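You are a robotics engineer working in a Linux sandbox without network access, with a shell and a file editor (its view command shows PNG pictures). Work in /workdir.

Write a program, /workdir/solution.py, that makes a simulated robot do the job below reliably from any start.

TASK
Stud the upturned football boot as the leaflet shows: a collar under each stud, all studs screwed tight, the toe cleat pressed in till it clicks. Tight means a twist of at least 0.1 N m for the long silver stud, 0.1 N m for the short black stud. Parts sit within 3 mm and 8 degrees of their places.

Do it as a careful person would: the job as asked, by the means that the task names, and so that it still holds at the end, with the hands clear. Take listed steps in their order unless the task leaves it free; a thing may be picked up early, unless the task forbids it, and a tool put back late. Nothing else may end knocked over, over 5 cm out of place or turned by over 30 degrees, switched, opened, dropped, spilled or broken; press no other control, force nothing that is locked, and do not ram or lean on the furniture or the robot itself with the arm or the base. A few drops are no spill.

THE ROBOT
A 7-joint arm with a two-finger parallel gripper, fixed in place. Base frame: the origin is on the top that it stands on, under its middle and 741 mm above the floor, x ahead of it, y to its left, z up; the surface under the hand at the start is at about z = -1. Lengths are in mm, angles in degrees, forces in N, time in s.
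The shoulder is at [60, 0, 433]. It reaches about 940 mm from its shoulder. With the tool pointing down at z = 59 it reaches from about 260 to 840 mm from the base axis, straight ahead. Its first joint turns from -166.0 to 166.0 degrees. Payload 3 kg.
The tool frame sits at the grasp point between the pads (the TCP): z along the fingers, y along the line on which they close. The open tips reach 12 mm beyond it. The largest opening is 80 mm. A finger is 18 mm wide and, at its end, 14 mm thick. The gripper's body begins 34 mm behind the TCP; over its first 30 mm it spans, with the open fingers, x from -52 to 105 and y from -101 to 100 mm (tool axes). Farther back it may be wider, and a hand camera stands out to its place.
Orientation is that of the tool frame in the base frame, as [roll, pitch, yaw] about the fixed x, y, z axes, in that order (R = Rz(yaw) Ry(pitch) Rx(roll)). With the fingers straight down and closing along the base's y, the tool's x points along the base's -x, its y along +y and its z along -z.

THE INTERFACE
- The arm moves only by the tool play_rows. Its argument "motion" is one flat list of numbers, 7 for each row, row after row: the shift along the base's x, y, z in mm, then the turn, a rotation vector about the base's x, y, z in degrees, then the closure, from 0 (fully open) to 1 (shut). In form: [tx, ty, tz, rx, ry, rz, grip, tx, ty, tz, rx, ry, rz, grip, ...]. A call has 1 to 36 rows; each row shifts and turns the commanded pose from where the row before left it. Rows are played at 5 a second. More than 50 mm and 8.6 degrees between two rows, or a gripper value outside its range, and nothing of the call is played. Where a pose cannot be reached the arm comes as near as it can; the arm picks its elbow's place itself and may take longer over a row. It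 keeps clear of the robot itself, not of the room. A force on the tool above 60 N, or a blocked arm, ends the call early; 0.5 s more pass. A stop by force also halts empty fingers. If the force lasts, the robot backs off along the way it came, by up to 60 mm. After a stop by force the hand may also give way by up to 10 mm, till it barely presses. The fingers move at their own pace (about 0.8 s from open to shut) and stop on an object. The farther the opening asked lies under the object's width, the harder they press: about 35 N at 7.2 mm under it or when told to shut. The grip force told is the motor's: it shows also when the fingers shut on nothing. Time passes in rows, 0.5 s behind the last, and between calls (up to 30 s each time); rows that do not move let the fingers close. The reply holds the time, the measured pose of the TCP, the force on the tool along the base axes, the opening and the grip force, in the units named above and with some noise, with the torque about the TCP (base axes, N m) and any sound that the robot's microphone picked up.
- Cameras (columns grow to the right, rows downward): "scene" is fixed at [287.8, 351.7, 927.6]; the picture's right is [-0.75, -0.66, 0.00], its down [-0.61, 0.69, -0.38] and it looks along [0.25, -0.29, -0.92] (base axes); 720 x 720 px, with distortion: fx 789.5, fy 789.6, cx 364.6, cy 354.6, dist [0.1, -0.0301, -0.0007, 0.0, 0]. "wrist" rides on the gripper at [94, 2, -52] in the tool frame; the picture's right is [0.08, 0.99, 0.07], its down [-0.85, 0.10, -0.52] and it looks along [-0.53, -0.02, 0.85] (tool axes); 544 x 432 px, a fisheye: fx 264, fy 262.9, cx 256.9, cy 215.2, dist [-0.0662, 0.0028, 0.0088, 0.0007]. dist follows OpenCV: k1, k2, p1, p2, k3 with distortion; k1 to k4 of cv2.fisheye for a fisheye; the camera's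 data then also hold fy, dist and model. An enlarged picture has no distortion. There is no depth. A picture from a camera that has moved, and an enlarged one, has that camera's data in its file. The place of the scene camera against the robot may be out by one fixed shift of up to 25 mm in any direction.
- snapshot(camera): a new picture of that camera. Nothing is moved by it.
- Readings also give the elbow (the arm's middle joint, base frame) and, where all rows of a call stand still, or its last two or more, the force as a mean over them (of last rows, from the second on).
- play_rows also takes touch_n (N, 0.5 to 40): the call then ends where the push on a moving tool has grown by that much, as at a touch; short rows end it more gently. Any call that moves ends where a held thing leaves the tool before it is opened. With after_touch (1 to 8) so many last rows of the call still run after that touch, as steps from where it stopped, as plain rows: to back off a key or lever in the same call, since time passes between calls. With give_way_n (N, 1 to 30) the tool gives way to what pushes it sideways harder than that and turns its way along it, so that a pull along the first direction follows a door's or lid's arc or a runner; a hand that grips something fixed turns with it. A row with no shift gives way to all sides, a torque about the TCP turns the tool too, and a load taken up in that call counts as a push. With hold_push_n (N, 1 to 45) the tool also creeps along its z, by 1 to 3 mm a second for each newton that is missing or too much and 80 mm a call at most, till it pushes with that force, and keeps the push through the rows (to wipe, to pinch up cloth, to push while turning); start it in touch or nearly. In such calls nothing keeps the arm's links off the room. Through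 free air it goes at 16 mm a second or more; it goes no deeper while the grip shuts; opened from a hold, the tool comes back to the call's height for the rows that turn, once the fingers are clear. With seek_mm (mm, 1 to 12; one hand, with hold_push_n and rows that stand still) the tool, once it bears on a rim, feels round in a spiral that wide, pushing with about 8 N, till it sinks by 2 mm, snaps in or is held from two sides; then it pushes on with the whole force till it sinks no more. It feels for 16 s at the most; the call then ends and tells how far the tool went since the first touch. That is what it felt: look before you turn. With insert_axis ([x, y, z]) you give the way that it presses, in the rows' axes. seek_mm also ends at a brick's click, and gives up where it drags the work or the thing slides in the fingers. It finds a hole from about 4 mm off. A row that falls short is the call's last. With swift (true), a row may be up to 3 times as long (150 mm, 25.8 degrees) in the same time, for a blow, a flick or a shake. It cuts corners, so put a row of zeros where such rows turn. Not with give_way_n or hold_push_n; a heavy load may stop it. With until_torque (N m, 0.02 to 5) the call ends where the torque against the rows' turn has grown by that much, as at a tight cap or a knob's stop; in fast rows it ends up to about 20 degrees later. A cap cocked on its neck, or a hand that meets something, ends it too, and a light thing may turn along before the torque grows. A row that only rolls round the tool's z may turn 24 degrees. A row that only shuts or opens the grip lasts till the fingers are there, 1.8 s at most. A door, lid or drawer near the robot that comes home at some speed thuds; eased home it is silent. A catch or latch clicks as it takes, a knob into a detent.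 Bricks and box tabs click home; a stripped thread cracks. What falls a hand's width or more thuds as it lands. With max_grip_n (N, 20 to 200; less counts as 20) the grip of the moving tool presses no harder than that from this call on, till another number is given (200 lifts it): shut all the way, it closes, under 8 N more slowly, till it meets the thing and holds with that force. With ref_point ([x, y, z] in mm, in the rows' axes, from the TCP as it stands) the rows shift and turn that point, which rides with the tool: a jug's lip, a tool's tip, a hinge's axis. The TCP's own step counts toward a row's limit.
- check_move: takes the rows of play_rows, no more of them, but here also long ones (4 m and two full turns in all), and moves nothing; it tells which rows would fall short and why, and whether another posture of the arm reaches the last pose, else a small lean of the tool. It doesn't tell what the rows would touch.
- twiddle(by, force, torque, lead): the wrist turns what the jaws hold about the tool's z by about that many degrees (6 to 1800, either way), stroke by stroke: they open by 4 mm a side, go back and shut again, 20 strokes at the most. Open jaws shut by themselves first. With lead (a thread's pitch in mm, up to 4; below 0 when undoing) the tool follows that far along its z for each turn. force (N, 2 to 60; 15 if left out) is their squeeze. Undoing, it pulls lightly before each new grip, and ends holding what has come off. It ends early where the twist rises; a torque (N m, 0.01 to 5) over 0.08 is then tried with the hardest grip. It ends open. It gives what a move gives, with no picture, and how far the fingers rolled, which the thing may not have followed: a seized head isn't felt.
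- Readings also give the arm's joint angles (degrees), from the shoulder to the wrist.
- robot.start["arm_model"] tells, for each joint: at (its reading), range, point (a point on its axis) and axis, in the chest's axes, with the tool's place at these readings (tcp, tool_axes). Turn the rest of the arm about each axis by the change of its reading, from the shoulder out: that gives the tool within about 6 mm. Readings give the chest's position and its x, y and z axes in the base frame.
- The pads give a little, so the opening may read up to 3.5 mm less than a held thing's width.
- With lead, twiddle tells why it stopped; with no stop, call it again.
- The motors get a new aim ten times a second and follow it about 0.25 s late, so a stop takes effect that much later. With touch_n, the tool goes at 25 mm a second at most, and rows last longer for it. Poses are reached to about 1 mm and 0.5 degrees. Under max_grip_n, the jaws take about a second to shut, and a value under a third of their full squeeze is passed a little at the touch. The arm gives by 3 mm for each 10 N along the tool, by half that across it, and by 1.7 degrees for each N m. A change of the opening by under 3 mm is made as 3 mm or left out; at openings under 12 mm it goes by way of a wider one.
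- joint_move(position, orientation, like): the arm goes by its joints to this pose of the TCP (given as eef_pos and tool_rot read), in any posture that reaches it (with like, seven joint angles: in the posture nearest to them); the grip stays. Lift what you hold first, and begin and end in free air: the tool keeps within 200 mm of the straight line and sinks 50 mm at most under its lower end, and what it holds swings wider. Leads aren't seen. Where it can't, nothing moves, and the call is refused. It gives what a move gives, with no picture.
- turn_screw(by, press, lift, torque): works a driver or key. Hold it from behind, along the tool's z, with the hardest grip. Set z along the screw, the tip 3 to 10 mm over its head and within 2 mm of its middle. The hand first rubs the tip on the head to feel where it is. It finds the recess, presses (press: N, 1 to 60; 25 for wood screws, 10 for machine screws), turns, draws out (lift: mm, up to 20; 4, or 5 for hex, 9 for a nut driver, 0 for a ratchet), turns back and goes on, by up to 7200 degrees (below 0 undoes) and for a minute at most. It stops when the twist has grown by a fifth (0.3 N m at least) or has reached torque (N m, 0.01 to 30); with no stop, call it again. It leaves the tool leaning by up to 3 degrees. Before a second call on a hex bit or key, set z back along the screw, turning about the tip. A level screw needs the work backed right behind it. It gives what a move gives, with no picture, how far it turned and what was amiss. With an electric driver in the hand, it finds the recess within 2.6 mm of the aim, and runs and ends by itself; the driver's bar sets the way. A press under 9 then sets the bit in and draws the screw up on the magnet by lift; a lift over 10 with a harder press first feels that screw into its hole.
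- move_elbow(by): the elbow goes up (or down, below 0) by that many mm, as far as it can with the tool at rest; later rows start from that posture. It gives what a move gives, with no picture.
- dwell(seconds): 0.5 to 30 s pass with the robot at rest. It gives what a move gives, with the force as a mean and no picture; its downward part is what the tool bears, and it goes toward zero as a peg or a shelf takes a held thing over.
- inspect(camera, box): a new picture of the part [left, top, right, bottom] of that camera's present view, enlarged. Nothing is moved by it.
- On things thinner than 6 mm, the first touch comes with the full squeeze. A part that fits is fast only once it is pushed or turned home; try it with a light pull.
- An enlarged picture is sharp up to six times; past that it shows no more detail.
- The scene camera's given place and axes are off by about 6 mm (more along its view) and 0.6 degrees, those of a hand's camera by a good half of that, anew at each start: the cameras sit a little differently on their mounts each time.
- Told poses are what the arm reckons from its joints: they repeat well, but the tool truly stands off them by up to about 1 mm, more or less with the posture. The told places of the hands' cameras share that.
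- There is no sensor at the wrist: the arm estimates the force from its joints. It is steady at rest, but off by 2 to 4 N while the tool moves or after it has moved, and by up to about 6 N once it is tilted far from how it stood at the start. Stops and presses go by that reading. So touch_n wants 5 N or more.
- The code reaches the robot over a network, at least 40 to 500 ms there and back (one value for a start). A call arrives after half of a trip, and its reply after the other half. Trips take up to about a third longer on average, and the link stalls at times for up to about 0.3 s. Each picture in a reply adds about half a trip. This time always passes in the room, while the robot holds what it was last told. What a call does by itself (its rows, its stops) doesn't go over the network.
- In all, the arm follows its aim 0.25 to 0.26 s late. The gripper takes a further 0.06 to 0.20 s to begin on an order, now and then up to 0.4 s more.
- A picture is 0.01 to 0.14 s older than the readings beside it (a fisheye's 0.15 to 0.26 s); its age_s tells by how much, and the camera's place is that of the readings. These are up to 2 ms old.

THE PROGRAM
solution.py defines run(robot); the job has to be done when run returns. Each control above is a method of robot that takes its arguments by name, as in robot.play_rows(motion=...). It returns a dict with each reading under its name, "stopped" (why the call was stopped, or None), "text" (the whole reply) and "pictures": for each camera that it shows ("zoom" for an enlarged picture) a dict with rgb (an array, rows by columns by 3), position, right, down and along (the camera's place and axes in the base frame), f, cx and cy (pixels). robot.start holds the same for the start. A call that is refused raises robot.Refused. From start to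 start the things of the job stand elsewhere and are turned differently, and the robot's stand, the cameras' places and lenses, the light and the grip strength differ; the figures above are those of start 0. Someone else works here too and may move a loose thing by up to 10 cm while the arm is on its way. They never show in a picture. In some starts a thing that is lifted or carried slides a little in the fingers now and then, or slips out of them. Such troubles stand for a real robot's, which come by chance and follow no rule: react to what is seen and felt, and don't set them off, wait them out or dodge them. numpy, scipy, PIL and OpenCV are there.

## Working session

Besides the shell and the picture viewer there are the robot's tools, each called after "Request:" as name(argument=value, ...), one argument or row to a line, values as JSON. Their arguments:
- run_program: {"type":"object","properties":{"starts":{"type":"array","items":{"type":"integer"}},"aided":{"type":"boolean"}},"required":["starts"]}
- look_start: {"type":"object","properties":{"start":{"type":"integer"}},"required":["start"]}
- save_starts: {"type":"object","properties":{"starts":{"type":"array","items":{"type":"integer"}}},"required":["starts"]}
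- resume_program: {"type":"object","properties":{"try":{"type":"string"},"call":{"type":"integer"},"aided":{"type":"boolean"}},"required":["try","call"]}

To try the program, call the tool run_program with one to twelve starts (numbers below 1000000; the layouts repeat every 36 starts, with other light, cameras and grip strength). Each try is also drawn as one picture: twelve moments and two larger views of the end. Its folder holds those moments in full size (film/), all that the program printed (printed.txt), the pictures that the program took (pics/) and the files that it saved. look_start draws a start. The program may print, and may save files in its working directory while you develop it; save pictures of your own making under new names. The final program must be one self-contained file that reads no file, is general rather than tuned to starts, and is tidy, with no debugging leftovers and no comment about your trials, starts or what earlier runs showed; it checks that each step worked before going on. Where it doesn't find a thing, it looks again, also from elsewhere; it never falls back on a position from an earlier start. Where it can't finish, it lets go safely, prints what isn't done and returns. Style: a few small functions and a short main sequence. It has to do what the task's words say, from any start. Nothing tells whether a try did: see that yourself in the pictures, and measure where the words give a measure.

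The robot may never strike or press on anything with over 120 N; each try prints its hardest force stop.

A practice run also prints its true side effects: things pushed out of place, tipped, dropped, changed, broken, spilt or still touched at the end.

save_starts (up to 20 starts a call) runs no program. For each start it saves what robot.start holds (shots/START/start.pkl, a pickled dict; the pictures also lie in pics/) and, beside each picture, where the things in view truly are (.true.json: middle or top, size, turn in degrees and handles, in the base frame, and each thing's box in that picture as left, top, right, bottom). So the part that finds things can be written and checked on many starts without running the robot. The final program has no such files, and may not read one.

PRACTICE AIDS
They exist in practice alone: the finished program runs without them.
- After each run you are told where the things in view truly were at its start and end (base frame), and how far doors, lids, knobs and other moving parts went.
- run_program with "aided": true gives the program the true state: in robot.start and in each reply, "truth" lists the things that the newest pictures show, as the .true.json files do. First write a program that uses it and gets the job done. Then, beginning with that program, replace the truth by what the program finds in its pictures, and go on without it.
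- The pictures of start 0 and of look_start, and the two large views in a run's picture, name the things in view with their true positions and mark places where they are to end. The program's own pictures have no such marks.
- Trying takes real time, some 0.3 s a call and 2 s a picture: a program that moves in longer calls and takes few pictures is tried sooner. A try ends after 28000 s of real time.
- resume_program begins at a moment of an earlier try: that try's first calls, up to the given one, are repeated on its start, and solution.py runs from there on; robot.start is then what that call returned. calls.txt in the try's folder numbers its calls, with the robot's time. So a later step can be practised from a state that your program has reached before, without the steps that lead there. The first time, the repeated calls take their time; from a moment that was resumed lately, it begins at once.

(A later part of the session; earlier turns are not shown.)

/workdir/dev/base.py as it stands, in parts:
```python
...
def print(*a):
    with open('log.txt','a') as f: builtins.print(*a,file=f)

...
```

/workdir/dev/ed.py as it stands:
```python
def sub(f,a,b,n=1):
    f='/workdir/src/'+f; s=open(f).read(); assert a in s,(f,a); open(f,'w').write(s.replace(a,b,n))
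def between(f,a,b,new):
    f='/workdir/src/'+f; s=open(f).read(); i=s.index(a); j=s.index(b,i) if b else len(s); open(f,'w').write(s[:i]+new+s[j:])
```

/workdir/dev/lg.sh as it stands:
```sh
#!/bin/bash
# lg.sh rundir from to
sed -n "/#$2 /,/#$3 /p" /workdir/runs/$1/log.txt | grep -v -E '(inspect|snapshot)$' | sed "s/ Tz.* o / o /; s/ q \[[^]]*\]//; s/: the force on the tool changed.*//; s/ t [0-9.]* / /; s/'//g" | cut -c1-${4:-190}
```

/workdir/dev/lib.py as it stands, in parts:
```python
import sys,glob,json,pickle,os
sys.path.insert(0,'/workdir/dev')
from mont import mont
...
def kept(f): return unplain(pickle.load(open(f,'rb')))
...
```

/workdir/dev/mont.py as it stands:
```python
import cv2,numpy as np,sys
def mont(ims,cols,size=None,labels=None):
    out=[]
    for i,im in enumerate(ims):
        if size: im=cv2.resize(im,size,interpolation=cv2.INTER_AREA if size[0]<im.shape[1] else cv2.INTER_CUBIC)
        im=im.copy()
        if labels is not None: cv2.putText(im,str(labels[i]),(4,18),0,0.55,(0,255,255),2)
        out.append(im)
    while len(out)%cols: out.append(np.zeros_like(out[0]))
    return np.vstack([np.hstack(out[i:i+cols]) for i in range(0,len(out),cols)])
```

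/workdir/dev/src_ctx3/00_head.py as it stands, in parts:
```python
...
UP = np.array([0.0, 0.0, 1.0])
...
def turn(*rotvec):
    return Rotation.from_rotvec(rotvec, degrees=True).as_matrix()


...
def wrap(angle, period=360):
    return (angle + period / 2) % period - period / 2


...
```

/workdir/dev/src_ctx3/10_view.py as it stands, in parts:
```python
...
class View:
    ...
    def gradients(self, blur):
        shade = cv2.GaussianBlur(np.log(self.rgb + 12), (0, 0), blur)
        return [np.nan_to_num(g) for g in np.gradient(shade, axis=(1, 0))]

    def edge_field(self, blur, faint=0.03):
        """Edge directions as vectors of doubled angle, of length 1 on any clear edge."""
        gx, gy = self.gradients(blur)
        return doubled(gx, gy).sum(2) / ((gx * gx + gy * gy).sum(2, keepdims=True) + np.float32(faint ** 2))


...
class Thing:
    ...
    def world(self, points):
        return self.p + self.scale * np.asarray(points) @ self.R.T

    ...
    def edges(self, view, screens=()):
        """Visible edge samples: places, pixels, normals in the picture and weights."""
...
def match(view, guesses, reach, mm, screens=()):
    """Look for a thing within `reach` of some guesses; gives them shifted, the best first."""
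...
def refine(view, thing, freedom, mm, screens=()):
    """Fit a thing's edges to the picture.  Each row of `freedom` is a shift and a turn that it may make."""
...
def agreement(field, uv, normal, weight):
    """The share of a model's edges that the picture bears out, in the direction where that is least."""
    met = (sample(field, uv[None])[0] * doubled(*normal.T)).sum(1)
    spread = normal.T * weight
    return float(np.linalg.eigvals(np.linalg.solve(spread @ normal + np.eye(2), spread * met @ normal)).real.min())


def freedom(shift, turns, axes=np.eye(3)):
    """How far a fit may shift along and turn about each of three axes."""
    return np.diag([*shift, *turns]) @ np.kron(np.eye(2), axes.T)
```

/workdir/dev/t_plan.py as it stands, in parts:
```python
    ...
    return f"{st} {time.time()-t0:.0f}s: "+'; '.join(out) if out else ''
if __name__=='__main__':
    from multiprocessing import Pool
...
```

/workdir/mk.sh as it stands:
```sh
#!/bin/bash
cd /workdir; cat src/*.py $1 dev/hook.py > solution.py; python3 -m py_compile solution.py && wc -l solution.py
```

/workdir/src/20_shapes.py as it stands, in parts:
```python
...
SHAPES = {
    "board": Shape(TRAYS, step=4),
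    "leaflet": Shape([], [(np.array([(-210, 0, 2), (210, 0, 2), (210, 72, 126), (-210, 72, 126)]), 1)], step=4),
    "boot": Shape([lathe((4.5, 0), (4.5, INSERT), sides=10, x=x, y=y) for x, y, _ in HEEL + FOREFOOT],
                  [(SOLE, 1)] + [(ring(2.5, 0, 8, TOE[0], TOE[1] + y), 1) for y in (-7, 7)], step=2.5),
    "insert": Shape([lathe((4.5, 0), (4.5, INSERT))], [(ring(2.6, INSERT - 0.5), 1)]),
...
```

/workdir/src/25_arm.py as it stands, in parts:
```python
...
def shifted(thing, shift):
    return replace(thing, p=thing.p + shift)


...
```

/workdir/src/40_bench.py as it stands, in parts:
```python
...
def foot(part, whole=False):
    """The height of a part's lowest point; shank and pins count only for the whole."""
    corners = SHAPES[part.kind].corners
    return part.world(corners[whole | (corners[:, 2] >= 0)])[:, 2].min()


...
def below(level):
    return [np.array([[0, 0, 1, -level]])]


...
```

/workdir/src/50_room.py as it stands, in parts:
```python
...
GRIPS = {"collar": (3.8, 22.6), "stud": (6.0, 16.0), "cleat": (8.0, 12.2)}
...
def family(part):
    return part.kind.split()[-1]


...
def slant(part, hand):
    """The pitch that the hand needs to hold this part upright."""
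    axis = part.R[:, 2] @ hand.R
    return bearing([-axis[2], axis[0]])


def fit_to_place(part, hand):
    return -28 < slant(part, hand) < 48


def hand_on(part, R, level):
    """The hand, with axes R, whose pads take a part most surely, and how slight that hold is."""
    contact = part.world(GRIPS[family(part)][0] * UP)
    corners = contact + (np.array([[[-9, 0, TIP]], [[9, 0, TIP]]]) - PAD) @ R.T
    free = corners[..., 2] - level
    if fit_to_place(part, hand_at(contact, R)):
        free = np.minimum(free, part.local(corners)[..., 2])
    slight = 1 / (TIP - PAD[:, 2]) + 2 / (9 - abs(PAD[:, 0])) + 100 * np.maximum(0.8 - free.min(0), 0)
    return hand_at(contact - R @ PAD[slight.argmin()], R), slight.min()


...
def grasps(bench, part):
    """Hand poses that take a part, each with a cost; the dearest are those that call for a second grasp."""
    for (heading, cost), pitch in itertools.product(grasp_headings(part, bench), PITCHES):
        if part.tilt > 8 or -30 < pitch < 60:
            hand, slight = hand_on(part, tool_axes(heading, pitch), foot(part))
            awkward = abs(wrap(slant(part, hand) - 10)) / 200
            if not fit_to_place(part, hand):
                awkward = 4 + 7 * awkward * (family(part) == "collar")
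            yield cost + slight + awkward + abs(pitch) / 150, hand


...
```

```bash
cd /workdir && python3 - <<'EOF'
import sys; sys.path.insert(0,'/workdir/dev')
from ed import *
sub('50_room.py','''            awkward = abs(wrap(slant(part, hand) - 10)) / 200
            if not fit_to_place(part, hand):
                awkward = 4 + 7 * awkward * (family(part) == "collar")
            yield cost + slight + awkward + abs(pitch) / 150, hand''','''            askew = abs(wrap(slant(part, hand) - 10))
            if not fit_to_place(part, hand):
                cost += 3 + np.interp(askew, [80, 125, 135], [0, 1.5, 5]) * (family(part) == "collar")
            yield cost + slight + askew / 300 + abs(pitch) / 150, hand''')
sub('50_room.py','''    contact = part.world(GRIPS[family(part)][0] * UP)''','''    contact = part.world((GRIPS[family(part)][0] - 2 * (part.tilt > 80)) * UP)''')
EOF
cd dev && OMP_NUM_THREADS=1 python3 t_lay.py | grep -A3 collar; cd ..; ./mk.sh
```

```text
orange collar tilt 180 take h120 p0 slant -180 room 26 pad [0.  0.  8.9]
   lay h120 p0 slant -180 room 24 pad [0.  0.  8.9] tilt 180 drop 0.0
orange collar tilt 180 take h82 p80 slant -100 room 4 pad [-6.8 -0.   5.7]
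   lay h-90 p-50 slant -100 room 5 pad [-6.8 -0.   5.7] tilt 50 drop 6.3
orange collar tilt 0 take h-90 p0 slant 0 room 24 pad [0.  0.  9.3]
placing -90.00 0.00 0.00
  cpu 6.4 6
blue collar tilt 180 take h-90 p0 slant 180 room 28 pad [0.  0.  8.9]
   lay h-90 p0 slant 180 room 28 pad [0.  0.  8.9] tilt 180 drop 0.0
blue collar tilt 180 take h82 p80 slant -100 room 4 pad [-6.8 -0.   5.7]
   lay h-90 p-50 slant -100 room 5 pad [-6.8 -0.   5.7] tilt 50 drop 6.3
blue collar tilt 0 take h-90 p0 slant 0 room 28 pad [0.  0.  9.3]
placing -90.00 0.00 0.00
  cpu 5.6 8
cleat tilt 90 take h-60 p0 slant 90 room 28 pad [ 1.9 -0.   7.1]
--
orange collar tilt 52 take h120 p35 slant -17 room 14 pad [ 5.   0.  10.3]
placing 120.00 -17.00 0.34
  cpu 0.4 12
1358 solution.py<sys>:0: UserWarning: Gimbal lock detected. Setting third angle to zero since it is not possible to uniquely determine all angles.
```

Request:
run_program(
  starts=[0,3,7,8,17,22,29,33],
)

```text
start 0: the program ran to its end; ended at 3525 s after 999 calls; force stops 0; side effects: none; picture: runs/019_start0/film.png
truly, at the start (base frame, mm): blue stud collar middle [757.0, 194.0, 14.0], turned 177.0 degrees; blue stud collar middle [691.0, 240.0, 14.0], turned 78.0 degrees; orange stud collar middle [676.0, 78.0, 3.0], turned 18.0 degrees; orange stud collar middle [710.0, 191.0, 14.0], turned -79.0 degrees; orange stud collar middle [740.0, 348.0, 3.0], turned -144.0 degrees; orange stud collar middle [633.0, 64.0, 14.0], turned -32.0 degrees; long silver stud middle [356.0, -55.0, 28.0], turned -57.0 degrees; long silver stud middle [388.0, -85.0, 28.0], turned -166.0 degrees; short black stud middle [386.0, -24.0, 26.0], turned -116.0 degrees; short black stud middle [417.0, -53.0, 26.0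], turned -133.0 degrees; short black stud middle [325.0, -25.0, 26.0], turned 106.0 degrees; short black stud middle [355.0, 6.0, 26.0], turned 47.0 degrees; white toe cleat middle [583.0, 299.0, 24.0], turned 47.0 degrees; football boot stand middle [505.0, 102.0, 66.0], turned -133.0 degrees; studding board middle [505.0, 102.0, 11.0], turned -133.0 degrees; studding leaflet middle [691.0, -96.0, 132.0], turned -133.0 degrees
truly, at the end (base frame, mm): blue stud collar middle [529.0, 194.0, 119.0], turned 118.0 degrees; blue stud collar middle [556.0, 169.0, 119.0], turned 99.0 degrees; orange stud collar middle [450.0, 120.0, 119.0], turned 25.0 degrees; orange stud collar middle [488.0, 84.0, 119.0], turned -66.0 degrees; orange stud collar middle [454.0, 52.0, 119.0], turned -155.0 degrees; orange stud collar middle [416.0, 87.0, 119.0], turned -25.0 degrees; long silver stud middle [529.0, 195.0, 127.0], turned -15.0 degrees; long silver stud middle [556.0, 169.0, 127.0], turned -59.0 degrees; short black stud middle [449.0, 120.0, 125.0], turned -61.0 degrees; short black stud middle [454.0, 52.0, 125.0], turned -62.0 degrees; short black stud middle [488.0, 84.0, 125.0], turned 177.0 degrees; short black stud middle [416.0, 87.0, 125.0], turned 83.0 degrees; white toe cleat middle [508.0, 150.0, 126.0], turned -148.0 degrees; football boot stand middle [485.0, 120.0, 66.0], turned -133.0 degrees; studding board middle [506.0, 102.0, 11.0], turned -134.0 degrees; studding leaflet middle [691.0, -96.0, 132.0], turned -133.0 degrees
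Not fitted: 1 x cleat (no cleat is to be seen).

start 3: the program ran to its end; ended at 2779 s after 878 calls; force stops 0; side effects: none; picture: runs/019_start3/film.png
truly, at the start (base frame, mm): blue stud collar middle [443.0, 340.0, 7.0], turned -114.0 degrees; blue stud collar middle [296.0, 252.0, 7.0], turned -51.0 degrees; orange stud collar middle [324.0, 366.0, 7.0], turned 130.0 degrees; orange stud collar middle [263.0, 342.0, -5.0], turned 106.0 degrees; orange stud collar middle [595.0, 352.0, 7.0], turned 8.0 degrees; orange stud collar middle [310.0, 403.0, -5.0], turned 85.0 degrees; long silver stud middle [774.0, 241.0, 21.0], turned -131.0 degrees; long silver stud middle [730.0, 288.0, 21.0], turned 90.0 degrees; short black stud middle [729.0, 243.0, 19.0], turned 115.0 degrees; short black stud middle [727.0, 198.0, 19.0], turned -6.0 degrees; short black stud middle [772.0, 196.0, 19.0], turned 131.0 degrees; short black stud middle [775.0, 286.0, 19.0], turned -2.0 degrees; white toe cleat middle [340.0, 174.0, 18.0], turned 176.0 degrees; football boot stand middle [548.0, 249.0, 61.0], turned -2.0 degrees; studding board middle [548.0, 249.0, 4.0], turned -2.0 degrees; studding leaflet middle [510.0, 521.0, 124.0], turned 2.0 degrees
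truly, at the end (base frame, mm): blue stud collar middle [460.0, 204.0, 117.0], turned -113.0 degrees; blue stud collar middle [461.0, 242.0, 116.0], turned -51.0 degrees; orange stud collar middle [324.0, 366.0, 7.0], turned 130.0 degrees; orange stud collar middle [263.0, 342.0, -5.0], turned 106.0 degrees; orange stud collar middle [595.0, 351.0, 7.0], turned 8.0 degrees; orange stud collar middle [310.0, 403.0, -5.0], turned 85.0 degrees; long silver stud middle [460.0, 203.0, 129.0], turned 165.0 degrees; long silver stud middle [460.0, 242.0, 125.0], turned 11.0 degrees; short black stud middle [729.0, 242.0, 19.0], turned 115.0 degrees; short black stud middle [727.0, 197.0, 19.0], turned -6.0 degrees; short black stud middle [772.0, 196.0, 19.0], turned 131.0 degrees; short black stud middle [775.0, 286.0, 19.0], turned -2.0 degrees; white toe cleat middle [340.0, 174.0, 18.0], turned 176.0 degrees; football boot stand middle [548.0, 222.0, 61.0], turned -1.0 degrees; studding board middle [548.0, 249.0, 4.0], turned -2.0 degrees; studding leaflet middle [510.0, 521.0, 124.0], turned 2.0 degrees
Not fitted: 1 x silver stud, 4 x orange collar, 4 x black stud, 1 x cleat (no silver stud is to be seen).

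start 7: the program ran to its end; ended at 1238 s after 359 calls; force stops 0; side effects: none; picture: runs/019_start7/film.png
truly, at the start (base frame, mm): blue stud collar middle [288.0, 522.0, 12.0], turned -147.0 degrees; blue stud collar middle [407.0, 246.0, 12.0], turned -119.0 degrees; orange stud collar middle [370.0, 391.0, 12.0], turned -8.0 degrees; orange stud collar middle [405.0, 556.0, 12.0], turned 118.0 degrees; orange stud collar middle [237.0, 638.0, -1.0], turned 44.0 degrees; orange stud collar middle [432.0, 444.0, -1.0], turned -111.0 degrees; long silver stud middle [314.0, -20.0, 16.0], turned -82.0 degrees; long silver stud middle [270.0, 63.0, 31.0], turned 119.0 degrees; short black stud middle [311.0, 47.0, 31.0], turned -132.0 degrees; short black stud middle [343.0, 60.0, 31.0], turned -88.0 degrees; short black stud middle [263.0, -12.0, 16.0], turned 135.0 degrees; short black stud middle [335.0, 15.0, 31.0], turned -123.0 degrees; white toe cleat middle [181.0, 500.0, 24.0], turned 90.0 degrees
truly, at the end (base frame, mm): blue stud collar middle [266.0, 379.0, 133.0], turned -159.0 degrees; blue stud collar middle [223.0, 379.0, 133.0], turned -110.0 degrees; orange stud collar middle [369.0, 391.0, 12.0], turned -8.0 degrees; orange stud collar middle [405.0, 556.0, 12.0], turned 118.0 degrees; orange stud collar middle [237.0, 638.0, -1.0], turned 44.0 degrees; orange stud collar middle [432.0, 444.0, -1.0], turned -111.0 degrees; long silver stud middle [314.0, -20.0, 16.0], turned -82.0 degrees; long silver stud middle [270.0, 63.0, 31.0], turned 119.0 degrees; short black stud middle [311.0, 47.0, 31.0], turned -132.0 degrees; short black stud middle [342.0, 60.0, 31.0], turned -88.0 degrees; short black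 stud middle [263.0, -12.0, 16.0], turned 135.0 degrees; short black stud middle [335.0, 15.0, 31.0], turned -123.0 degrees; white toe cleat middle [181.0, 500.0, 24.0], turned 90.0 degrees; football boot stand middle [245.0, 282.0, 71.0], turned -90.0 degrees; studding board middle [276.0, 275.0, 9.0], turned -89.0 degrees; studding leaflet middle [546.0, 279.0, 127.0], turned -89.0 degrees
Not fitted: 2 x silver stud, 4 x orange collar, 4 x black stud, 1 x cleat (the hand is stopped on its way).

start 8: the program ran to its end; ended at 1532 s after 439 calls; force stops 0; side effects: none; picture: runs/019_start8/film.png
truly, at the start (base frame, mm): blue stud collar middle [728.0, 121.0, 14.0], turned 25.0 degrees; blue stud collar middle [757.0, 145.0, 14.0], turned -81.0 degrees; orange stud collar middle [697.0, 143.0, 14.0], turned 35.0 degrees; orange stud collar middle [693.0, 195.0, 14.0], turned 69.0 degrees; orange stud collar middle [722.0, 280.0, 2.0], turned -31.0 degrees; orange stud collar middle [613.0, 233.0, 14.0], turned 61.0 degrees; long silver stud middle [359.0, -131.0, 28.0], turned -155.0 degrees; long silver stud middle [328.0, -99.0, 28.0], turned -168.0 degrees; short black stud middle [361.0, -67.0, 26.0], turned 92.0 degrees; short black stud middle [392.0, -100.0, 26.0], turned -148.0 degrees; short black stud middle [297.0, -66.0, 26.0], turned -179.0 degrees; short black stud middle [330.0, -35.0, 26.0], turned 163.0 degrees; white toe cleat middle [580.0, 259.0, 24.0], turned 44.0 degrees; studding leaflet middle [623.0, -193.0, 131.0], turned -134.0 degrees; orange buffing cloth middle [269.0, -330.0, 13.0], its own corners [[248.0, -280.0, -1.0], [166.0, -271.0, 10.0], [362.0, -381.0, -1.0], [382.0, -302.0, -1.0]],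 30% lying open; football boot stand middle [490.0, 58.0, 67.0], turned -136.0 degrees
truly, at the end (base frame, mm): blue stud collar middle [567.0, 104.0, 123.0], turned 18.0 degrees; blue stud collar middle [541.0, 132.0, 123.0], turned -96.0 degrees; orange stud collar middle [697.0, 143.0, 14.0], turned 35.0 degrees; orange stud collar middle [693.0, 195.0, 14.0], turned 69.0 degrees; orange stud collar middle [722.0, 280.0, 2.0], turned -31.0 degrees; orange stud collar middle [613.0, 233.0, 14.0], turned 61.0 degrees; long silver stud middle [509.0, 80.0, 126.0], turned 18.0 degrees; long silver stud middle [492.0, 90.0, 126.0], turned 1.0 degrees; short black stud middle [361.0, -67.0, 26.0], turned 92.0 degrees; short black stud middle [392.0, -100.0, 26.0], turned -148.0 degrees; short black stud middle [297.0, -66.0, 26.0], turned -179.0 degrees; short black stud middle [330.0, -35.0, 26.0], turned 163.0 degrees; white toe cleat middle [580.0, 259.0, 24.0], turned 44.0 degrees; football boot stand middle [491.0, 58.0, 67.0], turned -136.0 degrees; studding board middle [490.0, 58.0, 11.0], turned -136.0 degrees; studding leaflet middle [623.0, -193.0, 131.0], turned -134.0 degrees
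Not fitted: 2 x silver stud, 4 x orange collar, 4 x black stud, 1 x cleat (no silver stud is to be seen).

start 17: the program ran to its end; ended at 2401 s after 809 calls; force stops 1, the hardest at 72 N; side effects: none; picture: runs/019_start17/film.png
truly, at the start (base frame, mm): blue stud collar middle [393.0, -334.0, 7.0], turned 122.0 degrees; blue stud collar middle [636.0, -361.0, 2.0], turned 130.0 degrees; orange stud collar middle [657.0, -293.0, 7.0], turned -6.0 degrees; orange stud collar middle [698.0, -278.0, 7.0], turned 16.0 degrees; orange stud collar middle [775.0, -229.0, -5.0], turned -95.0 degrees; orange stud collar middle [593.0, -181.0, 7.0], turned 155.0 degrees; long silver stud middle [228.0, -213.0, 22.0], turned 134.0 degrees; long silver stud middle [182.0, -165.0, 22.0], turned 132.0 degrees; short black stud middle [181.0, -212.0, 20.0], turned -47.0 degrees; short black stud middle [227.0, -261.0, 20.0], turned 85.0 degrees; short black stud middle [229.0, -166.0, 20.0], turned -168.0 degrees; short black stud middle [180.0, -260.0, 20.0], turned 134.0 degrees; white toe cleat middle [635.0, -134.0, 19.0], turned -1.0 degrees; football boot stand middle [418.0, -217.0, 64.0], turned 179.0 degrees; studding board middle [418.0, -217.0, 4.0], turned 179.0 degrees
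truly, at the end (base frame, mm): blue stud collar middle [509.0, -204.0, 122.0], turned -133.0 degrees; blue stud collar middle [502.0, -245.0, 122.0], turned 82.0 degrees; orange stud collar middle [657.0, -293.0, 7.0], turned -6.0 degrees; orange stud collar middle [698.0, -278.0, 7.0], turned 16.0 degrees; orange stud collar middle [775.0, -229.0, -5.0], turned -95.0 degrees; orange stud collar middle [593.0, -181.0, 7.0], turned 155.0 degrees; long silver stud middle [503.0, -245.0, 131.0], turned 20.0 degrees; long silver stud middle [470.0, -206.0, 126.0], turned 134.0 degrees; short black stud middle [181.0, -212.0, 20.0], turned -47.0 degrees; short black stud middle [227.0, -261.0, 20.0], turned 85.0 degrees; short black stud middle [229.0, -166.0, 20.0], turned -168.0 degrees; short black stud middle [180.0, -260.0, 20.0], turned 134.0 degrees; white toe cleat middle [635.0, -134.0, 19.0], turned -1.0 degrees; football boot stand middle [414.0, -211.0, 64.0], turned 172.0 degrees; studding board middle [418.0, -217.0, 4.0], turned 179.0 degrees; studding leaflet middle [361.0, -483.0, 124.0], turned -178.0 degrees
Not fitted: 1 x silver stud, 4 x orange collar, 4 x black stud, 1 x cleat (no silver stud is to be seen).

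start 22: the program ran to its end; ended at 2027 s after 774 calls; force stops 0; side effects: none; picture: runs/019_start22/film.png
truly, at the start (base frame, mm): blue stud collar middle [379.0, 288.0, 14.0], turned -151.0 degrees; blue stud collar middle [552.0, 461.0, 14.0], turned 180.0 degrees; orange stud collar middle [493.0, 446.0, 14.0], turned 29.0 degrees; orange stud collar middle [339.0, 340.0, 14.0], turned 28.0 degrees; orange stud collar middle [243.0, 268.0, 2.0], turned -174.0 degrees; orange stud collar middle [437.0, 457.0, 14.0], turned 119.0 degrees; long silver stud middle [763.0, 344.0, 30.0], turned 35.0 degrees; long silver stud middle [808.0, 394.0, 30.0], turned 70.0 degrees; short black stud middle [811.0, 346.0, 27.0], turned -75.0 degrees; short black stud middle [766.0, 296.0, 27.0], turned -135.0 degrees; short black stud middle [814.0, 298.0, 27.0], turned 3.0 degrees; short black stud middle [761.0, 391.0, 27.0], turned -75.0 degrees; white toe cleat middle [357.0, 232.0, 26.0], turned -177.0 degrees; blue work t-shirt middle [82.0, 427.0, 41.0], its own corners (two of the hem, then the upper outer ends) [[95.0, 334.0, 1.0], [62.0, 437.0, -1.0], [215.0, 354.0, 10.0], [26.0, 355.0, -1.0]], the middle of its top edge [108.0, 539.0, 2.0], 12% lying open
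truly, at the end (base frame, mm): blue stud collar middle [454.0, 326.0, 131.0], turned -137.0 degrees; blue stud collar middle [460.0, 285.0, 131.0], turned 149.0 degrees; orange stud collar middle [481.0, 455.0, 14.0], turned 33.0 degrees; orange stud collar middle [334.0, 339.0, 14.0], turned 32.0 degrees; orange stud collar middle [243.0, 268.0, 2.0], turned -174.0 degrees; orange stud collar middle [425.0, 462.0, 14.0], turned 123.0 degrees; long silver stud middle [757.0, 368.0, 30.0], turned 38.0 degrees; long silver stud middle [799.0, 421.0, 30.0], turned 73.0 degrees; short black stud middle [805.0, 374.0, 27.0], turned -71.0 degrees; short black stud middle [763.0, 320.0, 27.0], turned -132.0 degrees; short black stud middle [811.0, 326.0, 27.0], turned 7.0 degrees; short black stud middle [752.0, 416.0, 27.0], turned -72.0 degrees; white toe cleat middle [359.0, 232.0, 26.0], turned -173.0 degrees; football boot stand middle [549.0, 318.0, 72.0], turned 8.0 degrees; studding board middle [566.0, 345.0, 11.0], turned 7.0 degrees; studding leaflet middle [509.0, 602.0, 130.0], turned 4.0 degrees
Not fitted: 2 x silver stud, 4 x orange collar, 4 x black stud, 1 x cleat (no good hold on the silver stud is found).

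start 29: the program ran to its end; ended at 3733 s after 981 calls; force stops 0; side effects: none; picture: runs/019_start29/film.png
truly, at the start (base frame, mm): blue stud collar middle [472.0, -430.0, 16.0], turned -57.0 degrees; blue stud collar middle [546.0, -371.0, 16.0], turned 142.0 degrees; orange stud collar middle [575.0, -438.0, 16.0], turned 118.0 degrees; orange stud collar middle [610.0, -390.0, 16.0], turned 134.0 degrees; orange stud collar middle [651.0, -300.0, 16.0], turned 73.0 degrees; orange stud collar middle [522.0, -413.0, 16.0], turned -43.0 degrees; long silver stud middle [160.0, -341.0, 31.0], turned -84.0 degrees; long silver stud middle [111.0, -337.0, 31.0], turned -114.0 degrees; short black stud middle [116.0, -288.0, 29.0], turned 158.0 degrees; short black stud middle [164.0, -292.0, 29.0], turned 175.0 degrees; short black stud middle [119.0, -239.0, 29.0], turned 94.0 degrees; short black stud middle [169.0, -243.0, 29.0], turned 134.0 degrees; white toe cleat middle [593.0, -237.0, 28.0], turned -5.0 degrees; football boot stand middle [367.0, -308.0, 75.0], turned 175.0 degrees; studding board middle [362.0, -309.0, 13.0], turned 175.0 degrees; studding leaflet middle [372.0, -569.0, 132.0], turned 174.0 degrees
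truly, at the end (base frame, mm): blue stud collar middle [465.0, -275.0, 136.0], turned -60.0 degrees; blue stud collar middle [463.0, -319.0, 136.0], turned 135.0 degrees; orange stud collar middle [575.0, -436.0, 16.0], turned 118.0 degrees; orange stud collar middle [610.0, -387.0, 16.0], turned 134.0 degrees; orange stud collar middle [651.0, -298.0, 16.0], turned 73.0 degrees; orange stud collar middle [522.0, -411.0, 16.0], turned -43.0 degrees; long silver stud middle [465.0, -276.0, 150.0], turned -167.0 degrees; long silver stud middle [463.0, -319.0, 145.0], turned 120.0 degrees; short black stud middle [116.0, -285.0, 29.0], turned 158.0 degrees; short black stud middle [164.0, -289.0, 29.0], turned 175.0 degrees; short black stud middle [119.0, -236.0, 29.0], turned 94.0 degrees; short black stud middle [169.0, -240.0, 29.0], turned 134.0 degrees; white toe cleat middle [593.0, -234.0, 28.0], turned -5.0 degrees; football boot stand middle [368.0, -294.0, 75.0], turned 178.0 degrees; studding board middle [362.0, -305.0, 13.0], turned 175.0 degrees; studding leaflet middle [372.0, -569.0, 132.0], turned 174.0 degrees
Not fitted: 1 x silver stud, 4 x orange collar, 4 x black stud, 1 x cleat (no silver stud is to be seen).

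start 33: the program ran to its end; ended at 1919 s after 496 calls; force stops 0; side effects: none; picture: runs/019_start33/film.png
truly, at the start (base frame, mm): blue stud collar middle [284.0, 283.0, 12.0], turned -163.0 degrees; blue stud collar middle [259.0, 388.0, 12.0], turned 108.0 degrees; orange stud collar middle [616.0, 426.0, 12.0], turned 175.0 degrees; orange stud collar middle [413.0, 392.0, 12.0], turned -21.0 degrees; orange stud collar middle [160.0, 267.0, -1.0], turned 54.0 degrees; orange stud collar middle [298.0, 408.0, 12.0], turned 70.0 degrees; long silver stud middle [730.0, 358.0, 27.0], turned -116.0 degrees; long silver stud middle [737.0, 260.0, 27.0], turned 3.0 degrees; short black stud middle [734.0, 310.0, 25.0], turned -54.0 degrees; short black stud middle [783.0, 313.0, 25.0], turned -61.0 degrees; short black stud middle [797.0, 284.0, 30.0], turned 49.0 degrees; short black stud middle [780.0, 362.0, 25.0], turned -79.0 degrees; white toe cleat middle [316.0, 190.0, 24.0], turned 8.0 degrees; football boot stand middle [529.0, 294.0, 71.0], turned 4.0 degrees; blue work t-shirt middle [45.0, 386.0, 38.0], its own corners (two of the hem, then the upper outer ends) [[59.0, 293.0, -2.0], [26.0, 395.0, -4.0], [179.0, 314.0, 7.0], [-10.0, 313.0, -4.0]], the middle of its top edge [70.0, 498.0, -1.0], 12% lying open; studding board middle [535.0, 296.0, 9.0], turned 4.0 degrees
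truly, at the end (base frame, mm): blue stud collar middle [431.0, 310.0, 132.0], turned -162.0 degrees; blue stud collar middle [434.0, 266.0, 132.0], turned 110.0 degrees; orange stud collar middle [608.0, 327.0, 132.0], turned 176.0 degrees; orange stud collar middle [558.0, 266.0, 132.0], turned -20.0 degrees; orange stud collar middle [554.0, 327.0, 132.0], turned 82.0 degrees; orange stud collar middle [612.0, 267.0, 132.0], turned 60.0 degrees; long silver stud middle [433.0, 266.0, 141.0], turned -116.0 degrees; long silver stud middle [431.0, 309.0, 141.0], turned -14.0 degrees; short black stud middle [608.0, 327.0, 139.0], turned -70.0 degrees; short black stud middle [554.0, 326.0, 139.0], turned -32.0 degrees; short black stud middle [797.0, 284.0, 30.0], turned 49.0 degrees; short black stud middle [558.0, 266.0, 139.0], turned -101.0 degrees; white toe cleat middle [316.0, 190.0, 24.0], turned 8.0 degrees; football boot stand middle [529.0, 294.0, 71.0], turned 4.0 degrees; studding board middle [535.0, 296.0, 9.0], turned 4.0 degrees; studding leaflet middle [560.0, 573.0, 127.0], turned 6.0 degrees
Not fitted: 1 x black stud, 1 x cleat (the black stud is not where it was).
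```

```bash
cd /workdir && cat > dev/tr.py <<'EOF'
import sys,glob,re
for d in sorted(glob.glob(f'/workdir/runs/{sys.argv[1]}*'),key=lambda d:int(d.split('start')[1])):
    n=0;out=[];step=-1;t=0;tail=''
    for l in open(d+'/log.txt'):
        m=re.match(r'\s+#(\d+)',l)
        if m: n=int(m[1])
        elif l.startswith('====='): step+=l.strip().endswith(' 0')
        elif l.startswith('TROUBLE'): out.append(f"{step}#{n} "+l[8:].strip().replace('the ','').replace('silver ','').replace('black ','')[:34])
        elif l.startswith(('make_room','set_down')): out.append(f"{step}#{n} "+l[:3].upper())
        elif l.startswith('real'): tail=l.strip()
        elif l.startswith('Traceback'): out.append('CRASH')
    print(d.split('/')[-1],tail,'|','; '.join(out))
EOF
python3 dev/tr.py 019
```

```text
019_start0 real 4517.83 cpu 996.82 | 0#67 blue collar has slid in fingers; 2#128 stud has slid in fingers; 6#241 MAK; 12#477 cleat does not go in; 12#488 cleat cannot be made out in finger; 12#492 SET; 12#501 cleat is not where it was; 12#625 no cleat is to be seen; 12#749 no cleat is to be seen; 12#873 no cleat is to be seen; 12#997 no cleat is to be seen
019_start3 real 3590.29 cpu 1144.23 | 1#71 MAK; 3#180 stud is not in its place; 3#296 no stud is to be seen; 3#412 no stud is to be seen; 3#528 no stud is to be seen; 3#644 no stud is to be seen; 3#760 no stud is to be seen; 3#876 no stud is to be seen
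019_start7 real 1684.50 cpu 531.26 | 0#66 hand is stopped on its way; 1#94 MAK; 2#153 hand is stopped on its way; 2#180 hand is stopped on its way; 2#207 hand is stopped on its way; 2#234 hand is stopped on its way; 2#238 MAK; 2#274 stud is not where it was; 2#305 hand is stopped on its way; 2#336 hand is stopped on its way
019_start8 real 2132.66 cpu 665.18 | 2#117 stud has slid in fingers; 2#129 stud has slid in fingers; 2#139 SET; 2#152 stud is not where it was; 2#172 stud cannot be made out in fingers; 2#181 SET; 2#189 stud is not where it was; 2#311 no stud is to be seen; 2#437 no stud is to be seen
019_start17 real 3155.41 cpu 884.12 | 0#79 place for blue collar cannot be ma; 0#92 place for blue collar cannot be ma; 0#99 SET; 1#132 MAK; 1#169 place for blue collar cannot be ma; 3#249 sole is not felt where it should b; 3#268 place for stud cannot be made out; 3#272 SET; 3#281 stud is not where it was; 3#410 no stud is to be seen; 3#535 no stud is to be seen; 3#667 no stud is to be seen; 3#792 no stud is to be seen
019_start22 real 2199.38 cpu 475.30 | 1#75 MAK; 1#114 place for blue collar cannot be ma; 2#133 MAK; 2#145 MAK; 2#157 MAK; 2#169 MAK; 2#181 MAK; 2#193 MAK; 2#205 MAK; 2#217 no good hold on stud is found; 2#221 MAK; 2#233 MAK; 2#245 MAK; 2#257 MAK; 2#269 MAK; 2#281 MAK; 2#293 MAK; 2#305 no good hold on stud is found; 2#309 MAK; 2#321 MAK; 2#333 MAK; 2#345 MAK; 2#357 MAK; 2#369 MAK; 2#381 MAK; 2#402 no good hold on stud is found; 2#406 MAK; 2#418 MAK; 2#430 MAK; 2#444 MAK; 2#456 MAK; 2#468 MAK; 2#480 MAK; 2#492 no good hold on stud is found; 2#496 MAK; 2#508 MAK; 2#520 MAK; 2#532 MAK; 2#544 MAK; 2#556 MAK; 2#568 MAK; 2#580 no good hold on stud is found; 2#584 MAK; 2#596 MAK; 2#608 MAK; 2#620 MAK; 2#632 MAK; 2#644 MAK; 2#656 MAK; 2#668 no good hold on stud is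 found; 2#672 MAK; 2#684 MAK; 2#696 MAK; 2#708 MAK; 2#720 MAK; 2#732 MAK; 2#746 MAK; 2#758 no good hold on stud is found
019_start29 real 4605.42 cpu 1597.54 | 1#73 MAK; 1#88 blue collar is not where it was; 1#104 MAK; 2#156 stud has slid in fingers; 3#213 stud is not in its place; 3#339 no stud is to be seen; 3#465 no stud is to be seen; 3#591 no stud is to be seen; 3#715 no stud is to be seen; 3#843 no stud is to be seen; 3#969 no stud is to be seen
019_start33 real 2925.18 cpu 462.63 | 11#365 stud is not where it was; 11#384 stud is not where it was; 11#406 stud is not where it was; 11#425 stud is not where it was; 11#449 stud is not where it was; 11#470 stud is not where it was; 11#492 stud is not where it was
```

```bash
cd /workdir && for s in 0 8 33; do echo == $s; grep -E "^(slid|offer|height_over|gauge)" runs/019_start$s/log.txt | sed -E 's/\[[0-9. -]+\] yaw/yaw/; s/ s [01]\.[0-9]+//' | grep -E "^slid" | cut -c6- | tr '\n' ';'; done; echo; dev/lg.sh 019_start0 450 502 210 | grep -v relocate; cat dev/mz.py
```

```text
== 0
2.39 0.35;0.18 0.81;0.27 0.64;12.62 -0.02;0.22 0.35;0.36 0.41;0.42 0.81;0.47 0.84;0.19 0.80;0.28 0.85;0.62 0.85;0.22 0.46;0.19 0.45;0.64 0.36;0.10 0.84;== 8
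0.09 0.37;0.48 0.30;12.46 0.10;9.46 0.02;== 33
0.43 0.32;0.35 0.33;0.42 0.31;0.30 0.30;0.33 0.54;0.29 0.55;0.34 0.26;0.29 0.37;0.42 0.27;0.15 0.35;0.50 0.24;
seen <cleat [583.31 299.62  23.81] yaw 136.5 tilt 0.0 s 0.9369 sc 0.53> [-213.98  -44.35  -94.5 ]
  #451 check_move every row is in reach
  #452 play1  [581.3,301.3,61.3] [180.0,-34.9,-43.9] F [-1.1,1.1,0.0] o 19.80
  #453 play4 {touch_n: 6} [581.4,301.1,43.7] [-179.9,-34.9,-43.4] F [-1.6,0.9,0.9] o 19.80
  #454 play3 {touch_n: 6} [581.1,301.5,39.8] [-180.0,-34.9,-43.3] F [-1.4,-0.1,0.1] o 19.80
take [-0.2  -0.03  0.18]
  #455 play2 {max_grip_n: 35} [581.3,301.5,39.9] [-179.9,-34.9,-43.4] F [-1.2,-0.2,0.5] o 10.20
  #456 play5  [581.2,301.6,70.0] [-180.0,-34.9,-43.4] F [-2.2,2.1,0.1] o 10.20
  #457 check_move every row is in reach
placing 90.00 34.90 0.00
  #458 play12  [492.2,149.6,195.2] [179.9,-35.0,-41.3] F [-0.3,0.1,2.1] o 10.20
  #459 play5  [493.1,149.4,167.5] [179.9,-35.0,-41.3] F [-2.0,1.5,1.3] o 10.20
  #460 play5 {touch_n: 6} [493.2,149.2,146.1] [179.9,-35.1,-41.2] F [-2.4,2.1,1.5] o 10.20
  #461 play10 {touch_n: 6} [493.0,149.8,139.9] [179.8,-35.0,-41.3] F [-0.6,1.8,-0.1] o 10.20 stopped in row 6
  #462 play2  [493.2,149.8,139.8] [179.9,-35.0,-41.3] F [-0.4,2.2,0.2] o 10.20
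gauge <cleat [493.93 148.28 126.31] yaw 140.5 tilt 27.8 s 0.9369 sc 0.75> in hand [-6.46  0.64 11.94] was [-6.94  0.01 14.77] slant 62.76 34.90
  #464 play13  [408.7,47.0,153.7] [179.9,-35.1,-41.3] F [-2.0,0.8,1.6] o 10.20
sight <holes [411.67  49.93 116.1 ] yaw -41.4 tilt 0.0 s 0.9369 sc 0.54> [-1.18 -4.81 -0.82]
slid 0.10 0.84
  #466 play4  [406.8,55.9,138.7] [-178.9,-62.6,-42.4] F [-1.1,1.0,2.5] o 10.20
  #467 play1  [406.5,55.9,138.7] [180.0,-62.7,-41.6] F [-3.1,0.6,10.0] o 10.20
  #468 play1  [406.5,55.9,138.7] [180.0,-62.8,-41.6] F [-4.1,0.1,13.7] o 10.20
  #469 play1  [406.3,56.0,138.7] [-180.0,-63.2,-41.1] F [-3.9,0.4,13.1] o 10.20
  #470 play1  [406.4,55.8,138.7] [-179.5,-63.0,-41.6] F [-3.3,3.0,16.5] o 10.20
  #471 play10 {touch_n: 6} [406.5,55.9,138.7] [-179.6,-63.0,-41.5] F [-1.5,0.8,2.5] o 10.20 stopped in row 2
offer cleat 0 before [-0.13  0.36 11.42] after [-0.12  0.49 11.42] sunk -3.92
  #472 play1  [407.0,54.8,139.2] [-179.4,-62.5,-41.7] F [-2.0,1.4,2.6] o 10.20
  #473 play1  [406.9,54.9,139.1] [-179.4,-62.7,-41.7] F [-3.2,0.8,9.7] o 10.20
  #474 play11 {touch_n: 6} [406.8,55.1,139.1] [179.6,-62.7,-40.9] F [-2.5,0.8,2.1] o 10.20 stopped in row 3
offer cleat 0.80 before [ 0.78  0.02 11.78] after [ 0.57  0.   11.78] sunk -4.29
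  #475 play1  [406.3,56.0,138.9] [179.5,-62.7,-40.8] F [-2.2,1.1,2.2] o 10.20
  #476 play1  [406.1,56.0,138.9] [179.8,-63.0,-41.1] F [-1.7,2.0,8.6] o 10.20
  #477 play11 {touch_n: 6} [405.9,56.1,138.9] [179.5,-62.7,-40.8] F [-3.5,1.4,2.5] o 10.20 stopped in row 3
offer cleat -0.80 before [-0.49  0.23 11.62] after [-0.76  0.15 11.58] sunk -4.09
TROUBLE the cleat does not go in
===== cleat [112.20, -4, 0] 1
  #478 play30  [483.5,126.1,245.8] [179.8,0.1,-163.5] F [-0.1,0.1,1.3] o 10.20
  #479 play3  [483.7,126.0,246.0] [179.8,0.1,-163.4] F [0.0,0.0,1.4] o 10.20
  #482 check_move every row is in reach
placing 90.00 62.76 10.41
  #483 play23  [497.7,155.4,246.4] [-180.0,-62.7,-42.2] F [-2.4,0.6,1.5] o 10.20
  #484 play7  [497.8,155.7,162.9] [-179.8,-62.6,-42.5] F [-1.5,0.8,1.1] o 10.20
  #485 play5 {touch_n: 6} [498.0,155.6,141.4] [-179.8,-62.6,-42.5] F [-1.8,2.1,0.7] o 10.20
  #486 play11 {touch_n: 6} [497.1,155.1,139.0] [-179.7,-62.6,-42.5] F [-1.6,1.1,1.8] o 10.20 stopped in row 3
  #487 play2  [497.2,155.0,139.0] [-179.8,-62.6,-42.5] F [-1.3,0.9,1.5] o 10.20
gauge <cleat [491.04 145.74 126.16] yaw 138.1 tilt 25.2 s 0.9369 sc 0.01> in hand [-10.61  11.01   7.4 ] was [-6.46  0.64 11.94] slant 87.83 62.76
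TROUBLE the cleat cannot be made out in the fingers
===== cleat [112.20, -4, 0] 2
  #489 play27  [488.7,124.1,245.9] [180.0,0.0,-163.9] F [0.1,-0.5,0.4] o 10.20
  #490 play3  [488.7,124.1,245.9] [180.0,0.1,-163.9] F [0.1,-0.4,0.4] o 10.20
set_down heading -105.00 pitch -25.00 slant 62.76
  #493 play15  [501.8,159.5,246.8] [179.8,24.9,122.2] F [-2.1,0.5,0.7] o 10.20
  #494 play7  [501.4,159.7,161.2] [180.0,24.8,122.3] F [0.0,0.3,1.0] o 10.20
  #495 play5 {touch_n: 6} [501.9,159.6,140.2] [180.0,24.8,122.3] F [-0.4,1.7,1.3] o 10.20
  #496 play7 {touch_n: 6} [501.4,160.5,137.8] [-179.9,24.8,122.3] F [-1.3,1.6,1.3] o 10.20 stopped in row 4
  #497 play2 {max_grip_n: 20} [502.1,160.0,137.5] [180.0,24.8,122.3] F [-1.8,1.2,1.7] o 19.20
  #498 play5  [501.0,159.6,167.2] [-179.9,24.8,122.3] F [-0.3,1.1,1.5] o 19.20
  #499 play16  [507.0,154.9,195.3] [179.8,0.2,-160.9] F [-0.6,-0.3,0.7] o 19.20
  #500 play5  [506.3,154.2,189.9] [179.9,0.2,-161.1] F [0.5,-0.7,1.0] o 19.20
seen <cleat [528.59 188.41 120.63] yaw -76.9 tilt 57.3 s 0.9369 sc 0.20> [-70.83 -16.99   6.99]
TROUBLE the cleat is not where it was
===== cleat [112.20, -4, 0] 3
  #502 play6  [492.4,128.4,246.5] [-179.9,0.0,-163.3] F [-0.1,-0.4,1.3] o 19.20
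import sys,glob,os
sys.path.insert(0,'/workdir/dev')
from mont import *
# usage: mz.py out cols size files...
out,cols,size=sys.argv[1],int(sys.argv[2]),int(sys.argv[3])
fs=sys.argv[4:]
ims=[]
for f in fs:
    im=cv2.imread(f); k=size/max(im.shape[:2]); im=cv2.resize(im,None,fx=k,fy=k,interpolation=cv2.INTER_AREA if k<1 else cv2.INTER_CUBIC)
    c=np.zeros((size,size,3),np.uint8); c[:im.shape[0],:im.shape[1]]=im[:size,:size]; ims.append(c)
cv2.imwrite('/workdir/view/'+out+'.png',mont(ims,cols,None,[os.path.basename(f)[:-4] for f in fs]))
```

```bash
cd /workdir && R=runs/019_start; python3 dev/mz.py a 6 240 ${R}0/f04{50_seen,63_held,65_site,88_held}.png ${R}0/f0501_seen.png ${R}0/f0067_site.png ${R}8/f01{15,17,27,29,52,72,89}_*.png ${R}3/f01{6,7,8}*.png ${R}29/f02{0,1}*.png 2>&1 | tail -1; ls ${R}8 | grep png | tr '\n' ' '
```

```text
f0054_seen.png f0065_held.png f0067_site.png f0079_done.png f0082_seen.png f0093_held.png f0095_site.png f0101_done.png f0104_seen.png f0115_held.png f0117_site.png f0127_held.png f0129_site.png f0152_seen.png f0161_seen.png f0172_held.png f0189_seen.png film.png 
```

View /workdir/view/a.png

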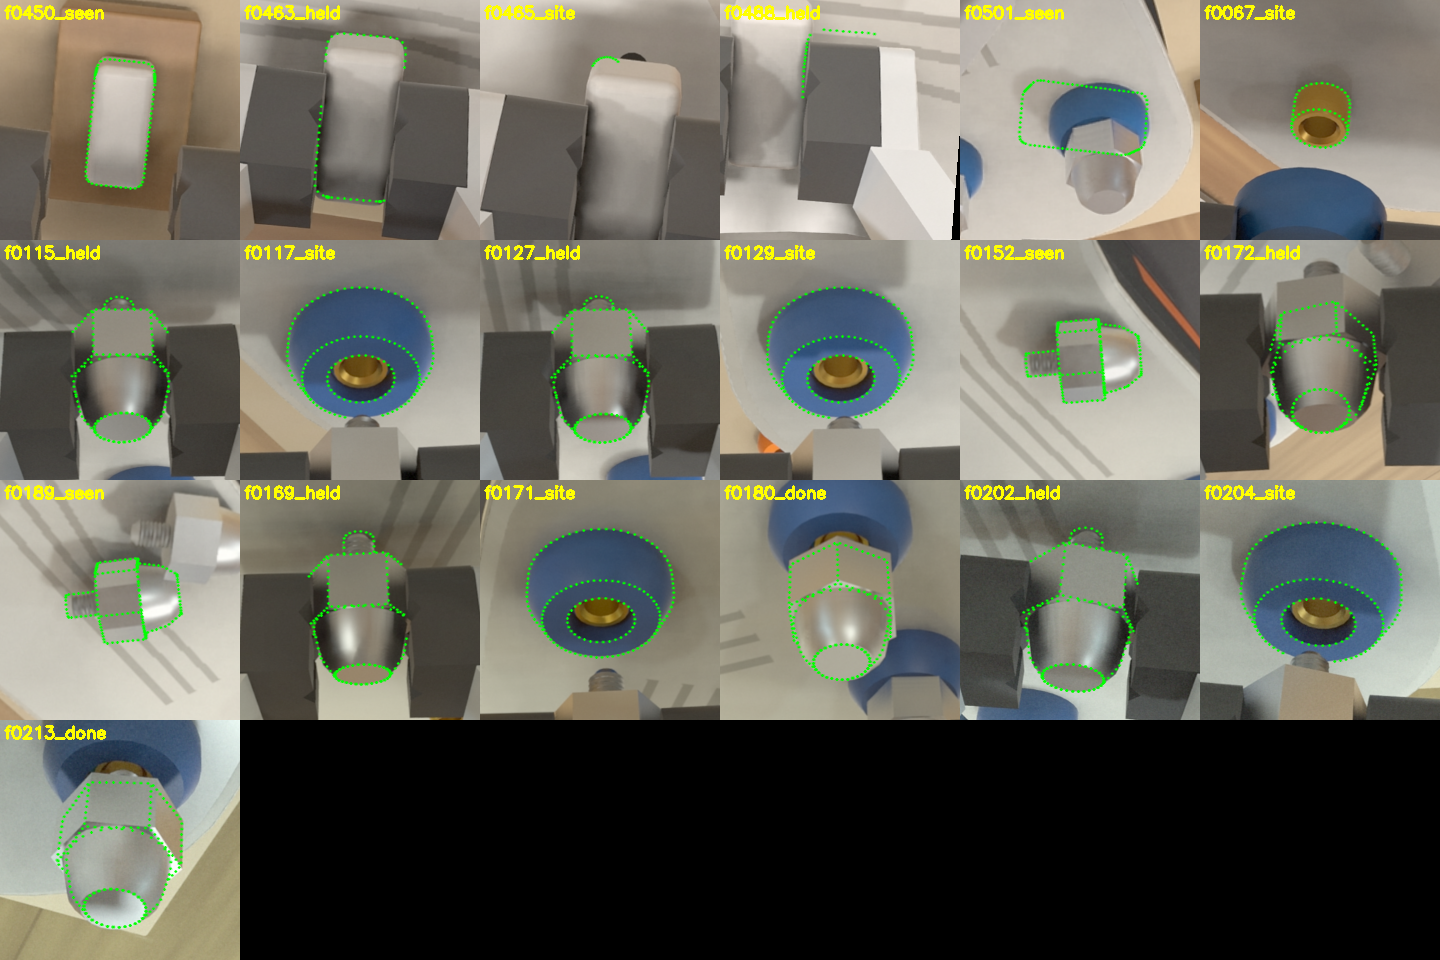

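```bash
cd /workdir && cat > dev/t_sc.py <<'EOF'
from lib import *
from multiprocessing import Pool
def sc(view,t,screens,mm,blur,k,lo):
    patch=view.patch(t.p,SHAPES[t.kind].radius*t.scale*1.2+16*mm,mm); _,uv,n,w=t.edges(patch,screens)
    if len(uv)<6: return 0,0
    gx,gy=patch.gradients(blur); noise=np.percentile(np.sqrt((gx*gx+gy*gy).sum(2)),30)
    return agreement(patch.edge_field(blur,max(lo,k*noise)),uv,n,w),noise
def one(f):
    D=kept(f); t=D['things'][0]; v=D['view']; tag=f[-8:-4]; S=D['screens'] or below(foot(t)); mm=np.linalg.norm(t.p-v.pos)/1000
    rng=np.random.default_rng(0); out=[]
    neg=refine(v,match(v,[replace(shifted(t,turn(0,0,rng.uniform(0,360))@[22,0,0]),R=turn(0,0,y)@t.R) for y in(0,)],3,.35,S)[0],freedom([2,2,0],[5,5,8]),mm,S) if tag=='seen' else None
    for x in (t,neg):
        out.append([sc(v,x,S,*a)[0] for a in((mm,.9,0,.02),(mm,1.5,0,.006),(mm,1.5,2,.003),(mm,1.5,1,.002))]+[1000*sc(v,x,S,mm,1.5,0,.02)[1]] if x else None)
    return (tag,t.kind,t.tilt>30),out,f
if __name__=='__main__':
    R=Pool(2).map(one,sorted(glob.glob('/workdir/runs/019*/f0*.pkl')))
    for key in sorted({r[0] for r in R}):
        P=np.array([r[1][0] for r in R if r[0]==key]); N=np.array([r[1][1] for r in R if r[0]==key and r[1][1]])
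        print(key,len(P),'p15',np.percentile(P,15,0),'med',np.median(P,0)[:4],*(['neg max',N.max(0)[:4]] if len(N) else []))
EOF
cd dev; OMP_NUM_THREADS=1 python3 t_sc.py
```

```text
('done', 'black stud', False) 15 p15 [0.58 0.62 0.61 0.62 5.25] med [0.8  0.82 0.8  0.81]
('done', 'blue collar', False) 16 p15 [0.82 0.87 0.86 0.87 5.11] med [0.85 0.89 0.88 0.89]
('done', 'orange collar', False) 8 p15 [0.88 0.9  0.89 0.9  4.56] med [0.9  0.93 0.92 0.93]
('done', 'silver stud', False) 16 p15 [0.42 0.47 0.45 0.48 4.08] med [0.66 0.67 0.66 0.67]
('held', 'black stud', False) 6 p15 [0.59 0.58 0.57 0.58 4.71] med [0.63 0.67 0.67 0.67]
('held', 'black stud', True) 1 p15 [0.56 0.63 0.63 0.63 7.83] med [0.56 0.63 0.63 0.63]
('held', 'blue collar', False) 21 p15 [0.67 0.69 0.67 0.69 6.9 ] med [0.76 0.74 0.74 0.74]
('held', 'cleat', False) 2 p15 [0.13 0.18 0.17 0.23 3.99] med [0.41 0.47 0.46 0.5 ]
('held', 'orange collar', False) 8 p15 [0.75 0.7  0.7  0.7  6.97] med [0.82 0.77 0.77 0.77]
('held', 'silver stud', False) 15 p15 [0.52 0.48 0.46 0.48 5.14] med [0.58 0.55 0.53 0.54]
('seen', 'black stud', False) 7 p15 [0.83 0.83 0.82 0.83 4.8 ] med [0.86 0.86 0.86 0.86] neg max [0.17 0.2  0.19 0.2 ]
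('seen', 'black stud', True) 7 p15 [0.34 0.38 0.38 0.38 6.59] med [0.38 0.42 0.4  0.41] neg max [0.13 0.18 0.17 0.18]
('seen', 'blue collar', False) 17 p15 [0.82 0.86 0.83 0.86 6.93] med [0.84 0.88 0.85 0.88] neg max [0.16 0.25 0.24 0.25]
('seen', 'blue collar', True) 2 p15 [0.14 0.15 0.15 0.15 6.87] med [0.43 0.45 0.43 0.45] neg max [0.03 0.05 0.04 0.05]
('seen', 'cleat', False) 1 p15 [0.51 0.86 0.77 0.84 8.02] med [0.51 0.86 0.77 0.84] neg max [0.13 0.39 0.27 0.39]
('seen', 'cleat', True) 1 p15 [0.25 0.32 0.32 0.31 3.8 ] med [0.25 0.32 0.32 0.31] neg max [0.09 0.12 0.1  0.14]
('seen', 'orange collar', False) 8 p15 [0.86 0.89 0.87 0.88 5.69] med [0.88 0.9  0.88 0.9 ] neg max [0.18 0.18 0.17 0.18]
('seen', 'silver stud', False) 12 p15 [0.65 0.67 0.62 0.66 5.29] med [0.72 0.72 0.69 0.72] neg max [0.14 0.19 0.14 0.17]
('seen', 'silver stud', True) 4 p15 [0.25 0.3  0.28 0.3  3.76] med [0.36 0.39 0.39 0.39] neg max [0.07 0.14 0.14 0.16]
('site', 'blue collar', False) 21 p15 [0.81 0.87 0.84 0.87 5.37] med [0.88 0.89 0.88 0.89]
('site', 'holes', False) 1 p15 [0.58 0.69 0.67 0.69 6.35] med [0.58 0.69 0.67 0.69]
('site', 'insert', False) 29 p15 [0.63 0.61 0.63 0.61 4.59] med [0.72 0.73 0.72 0.72]
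```

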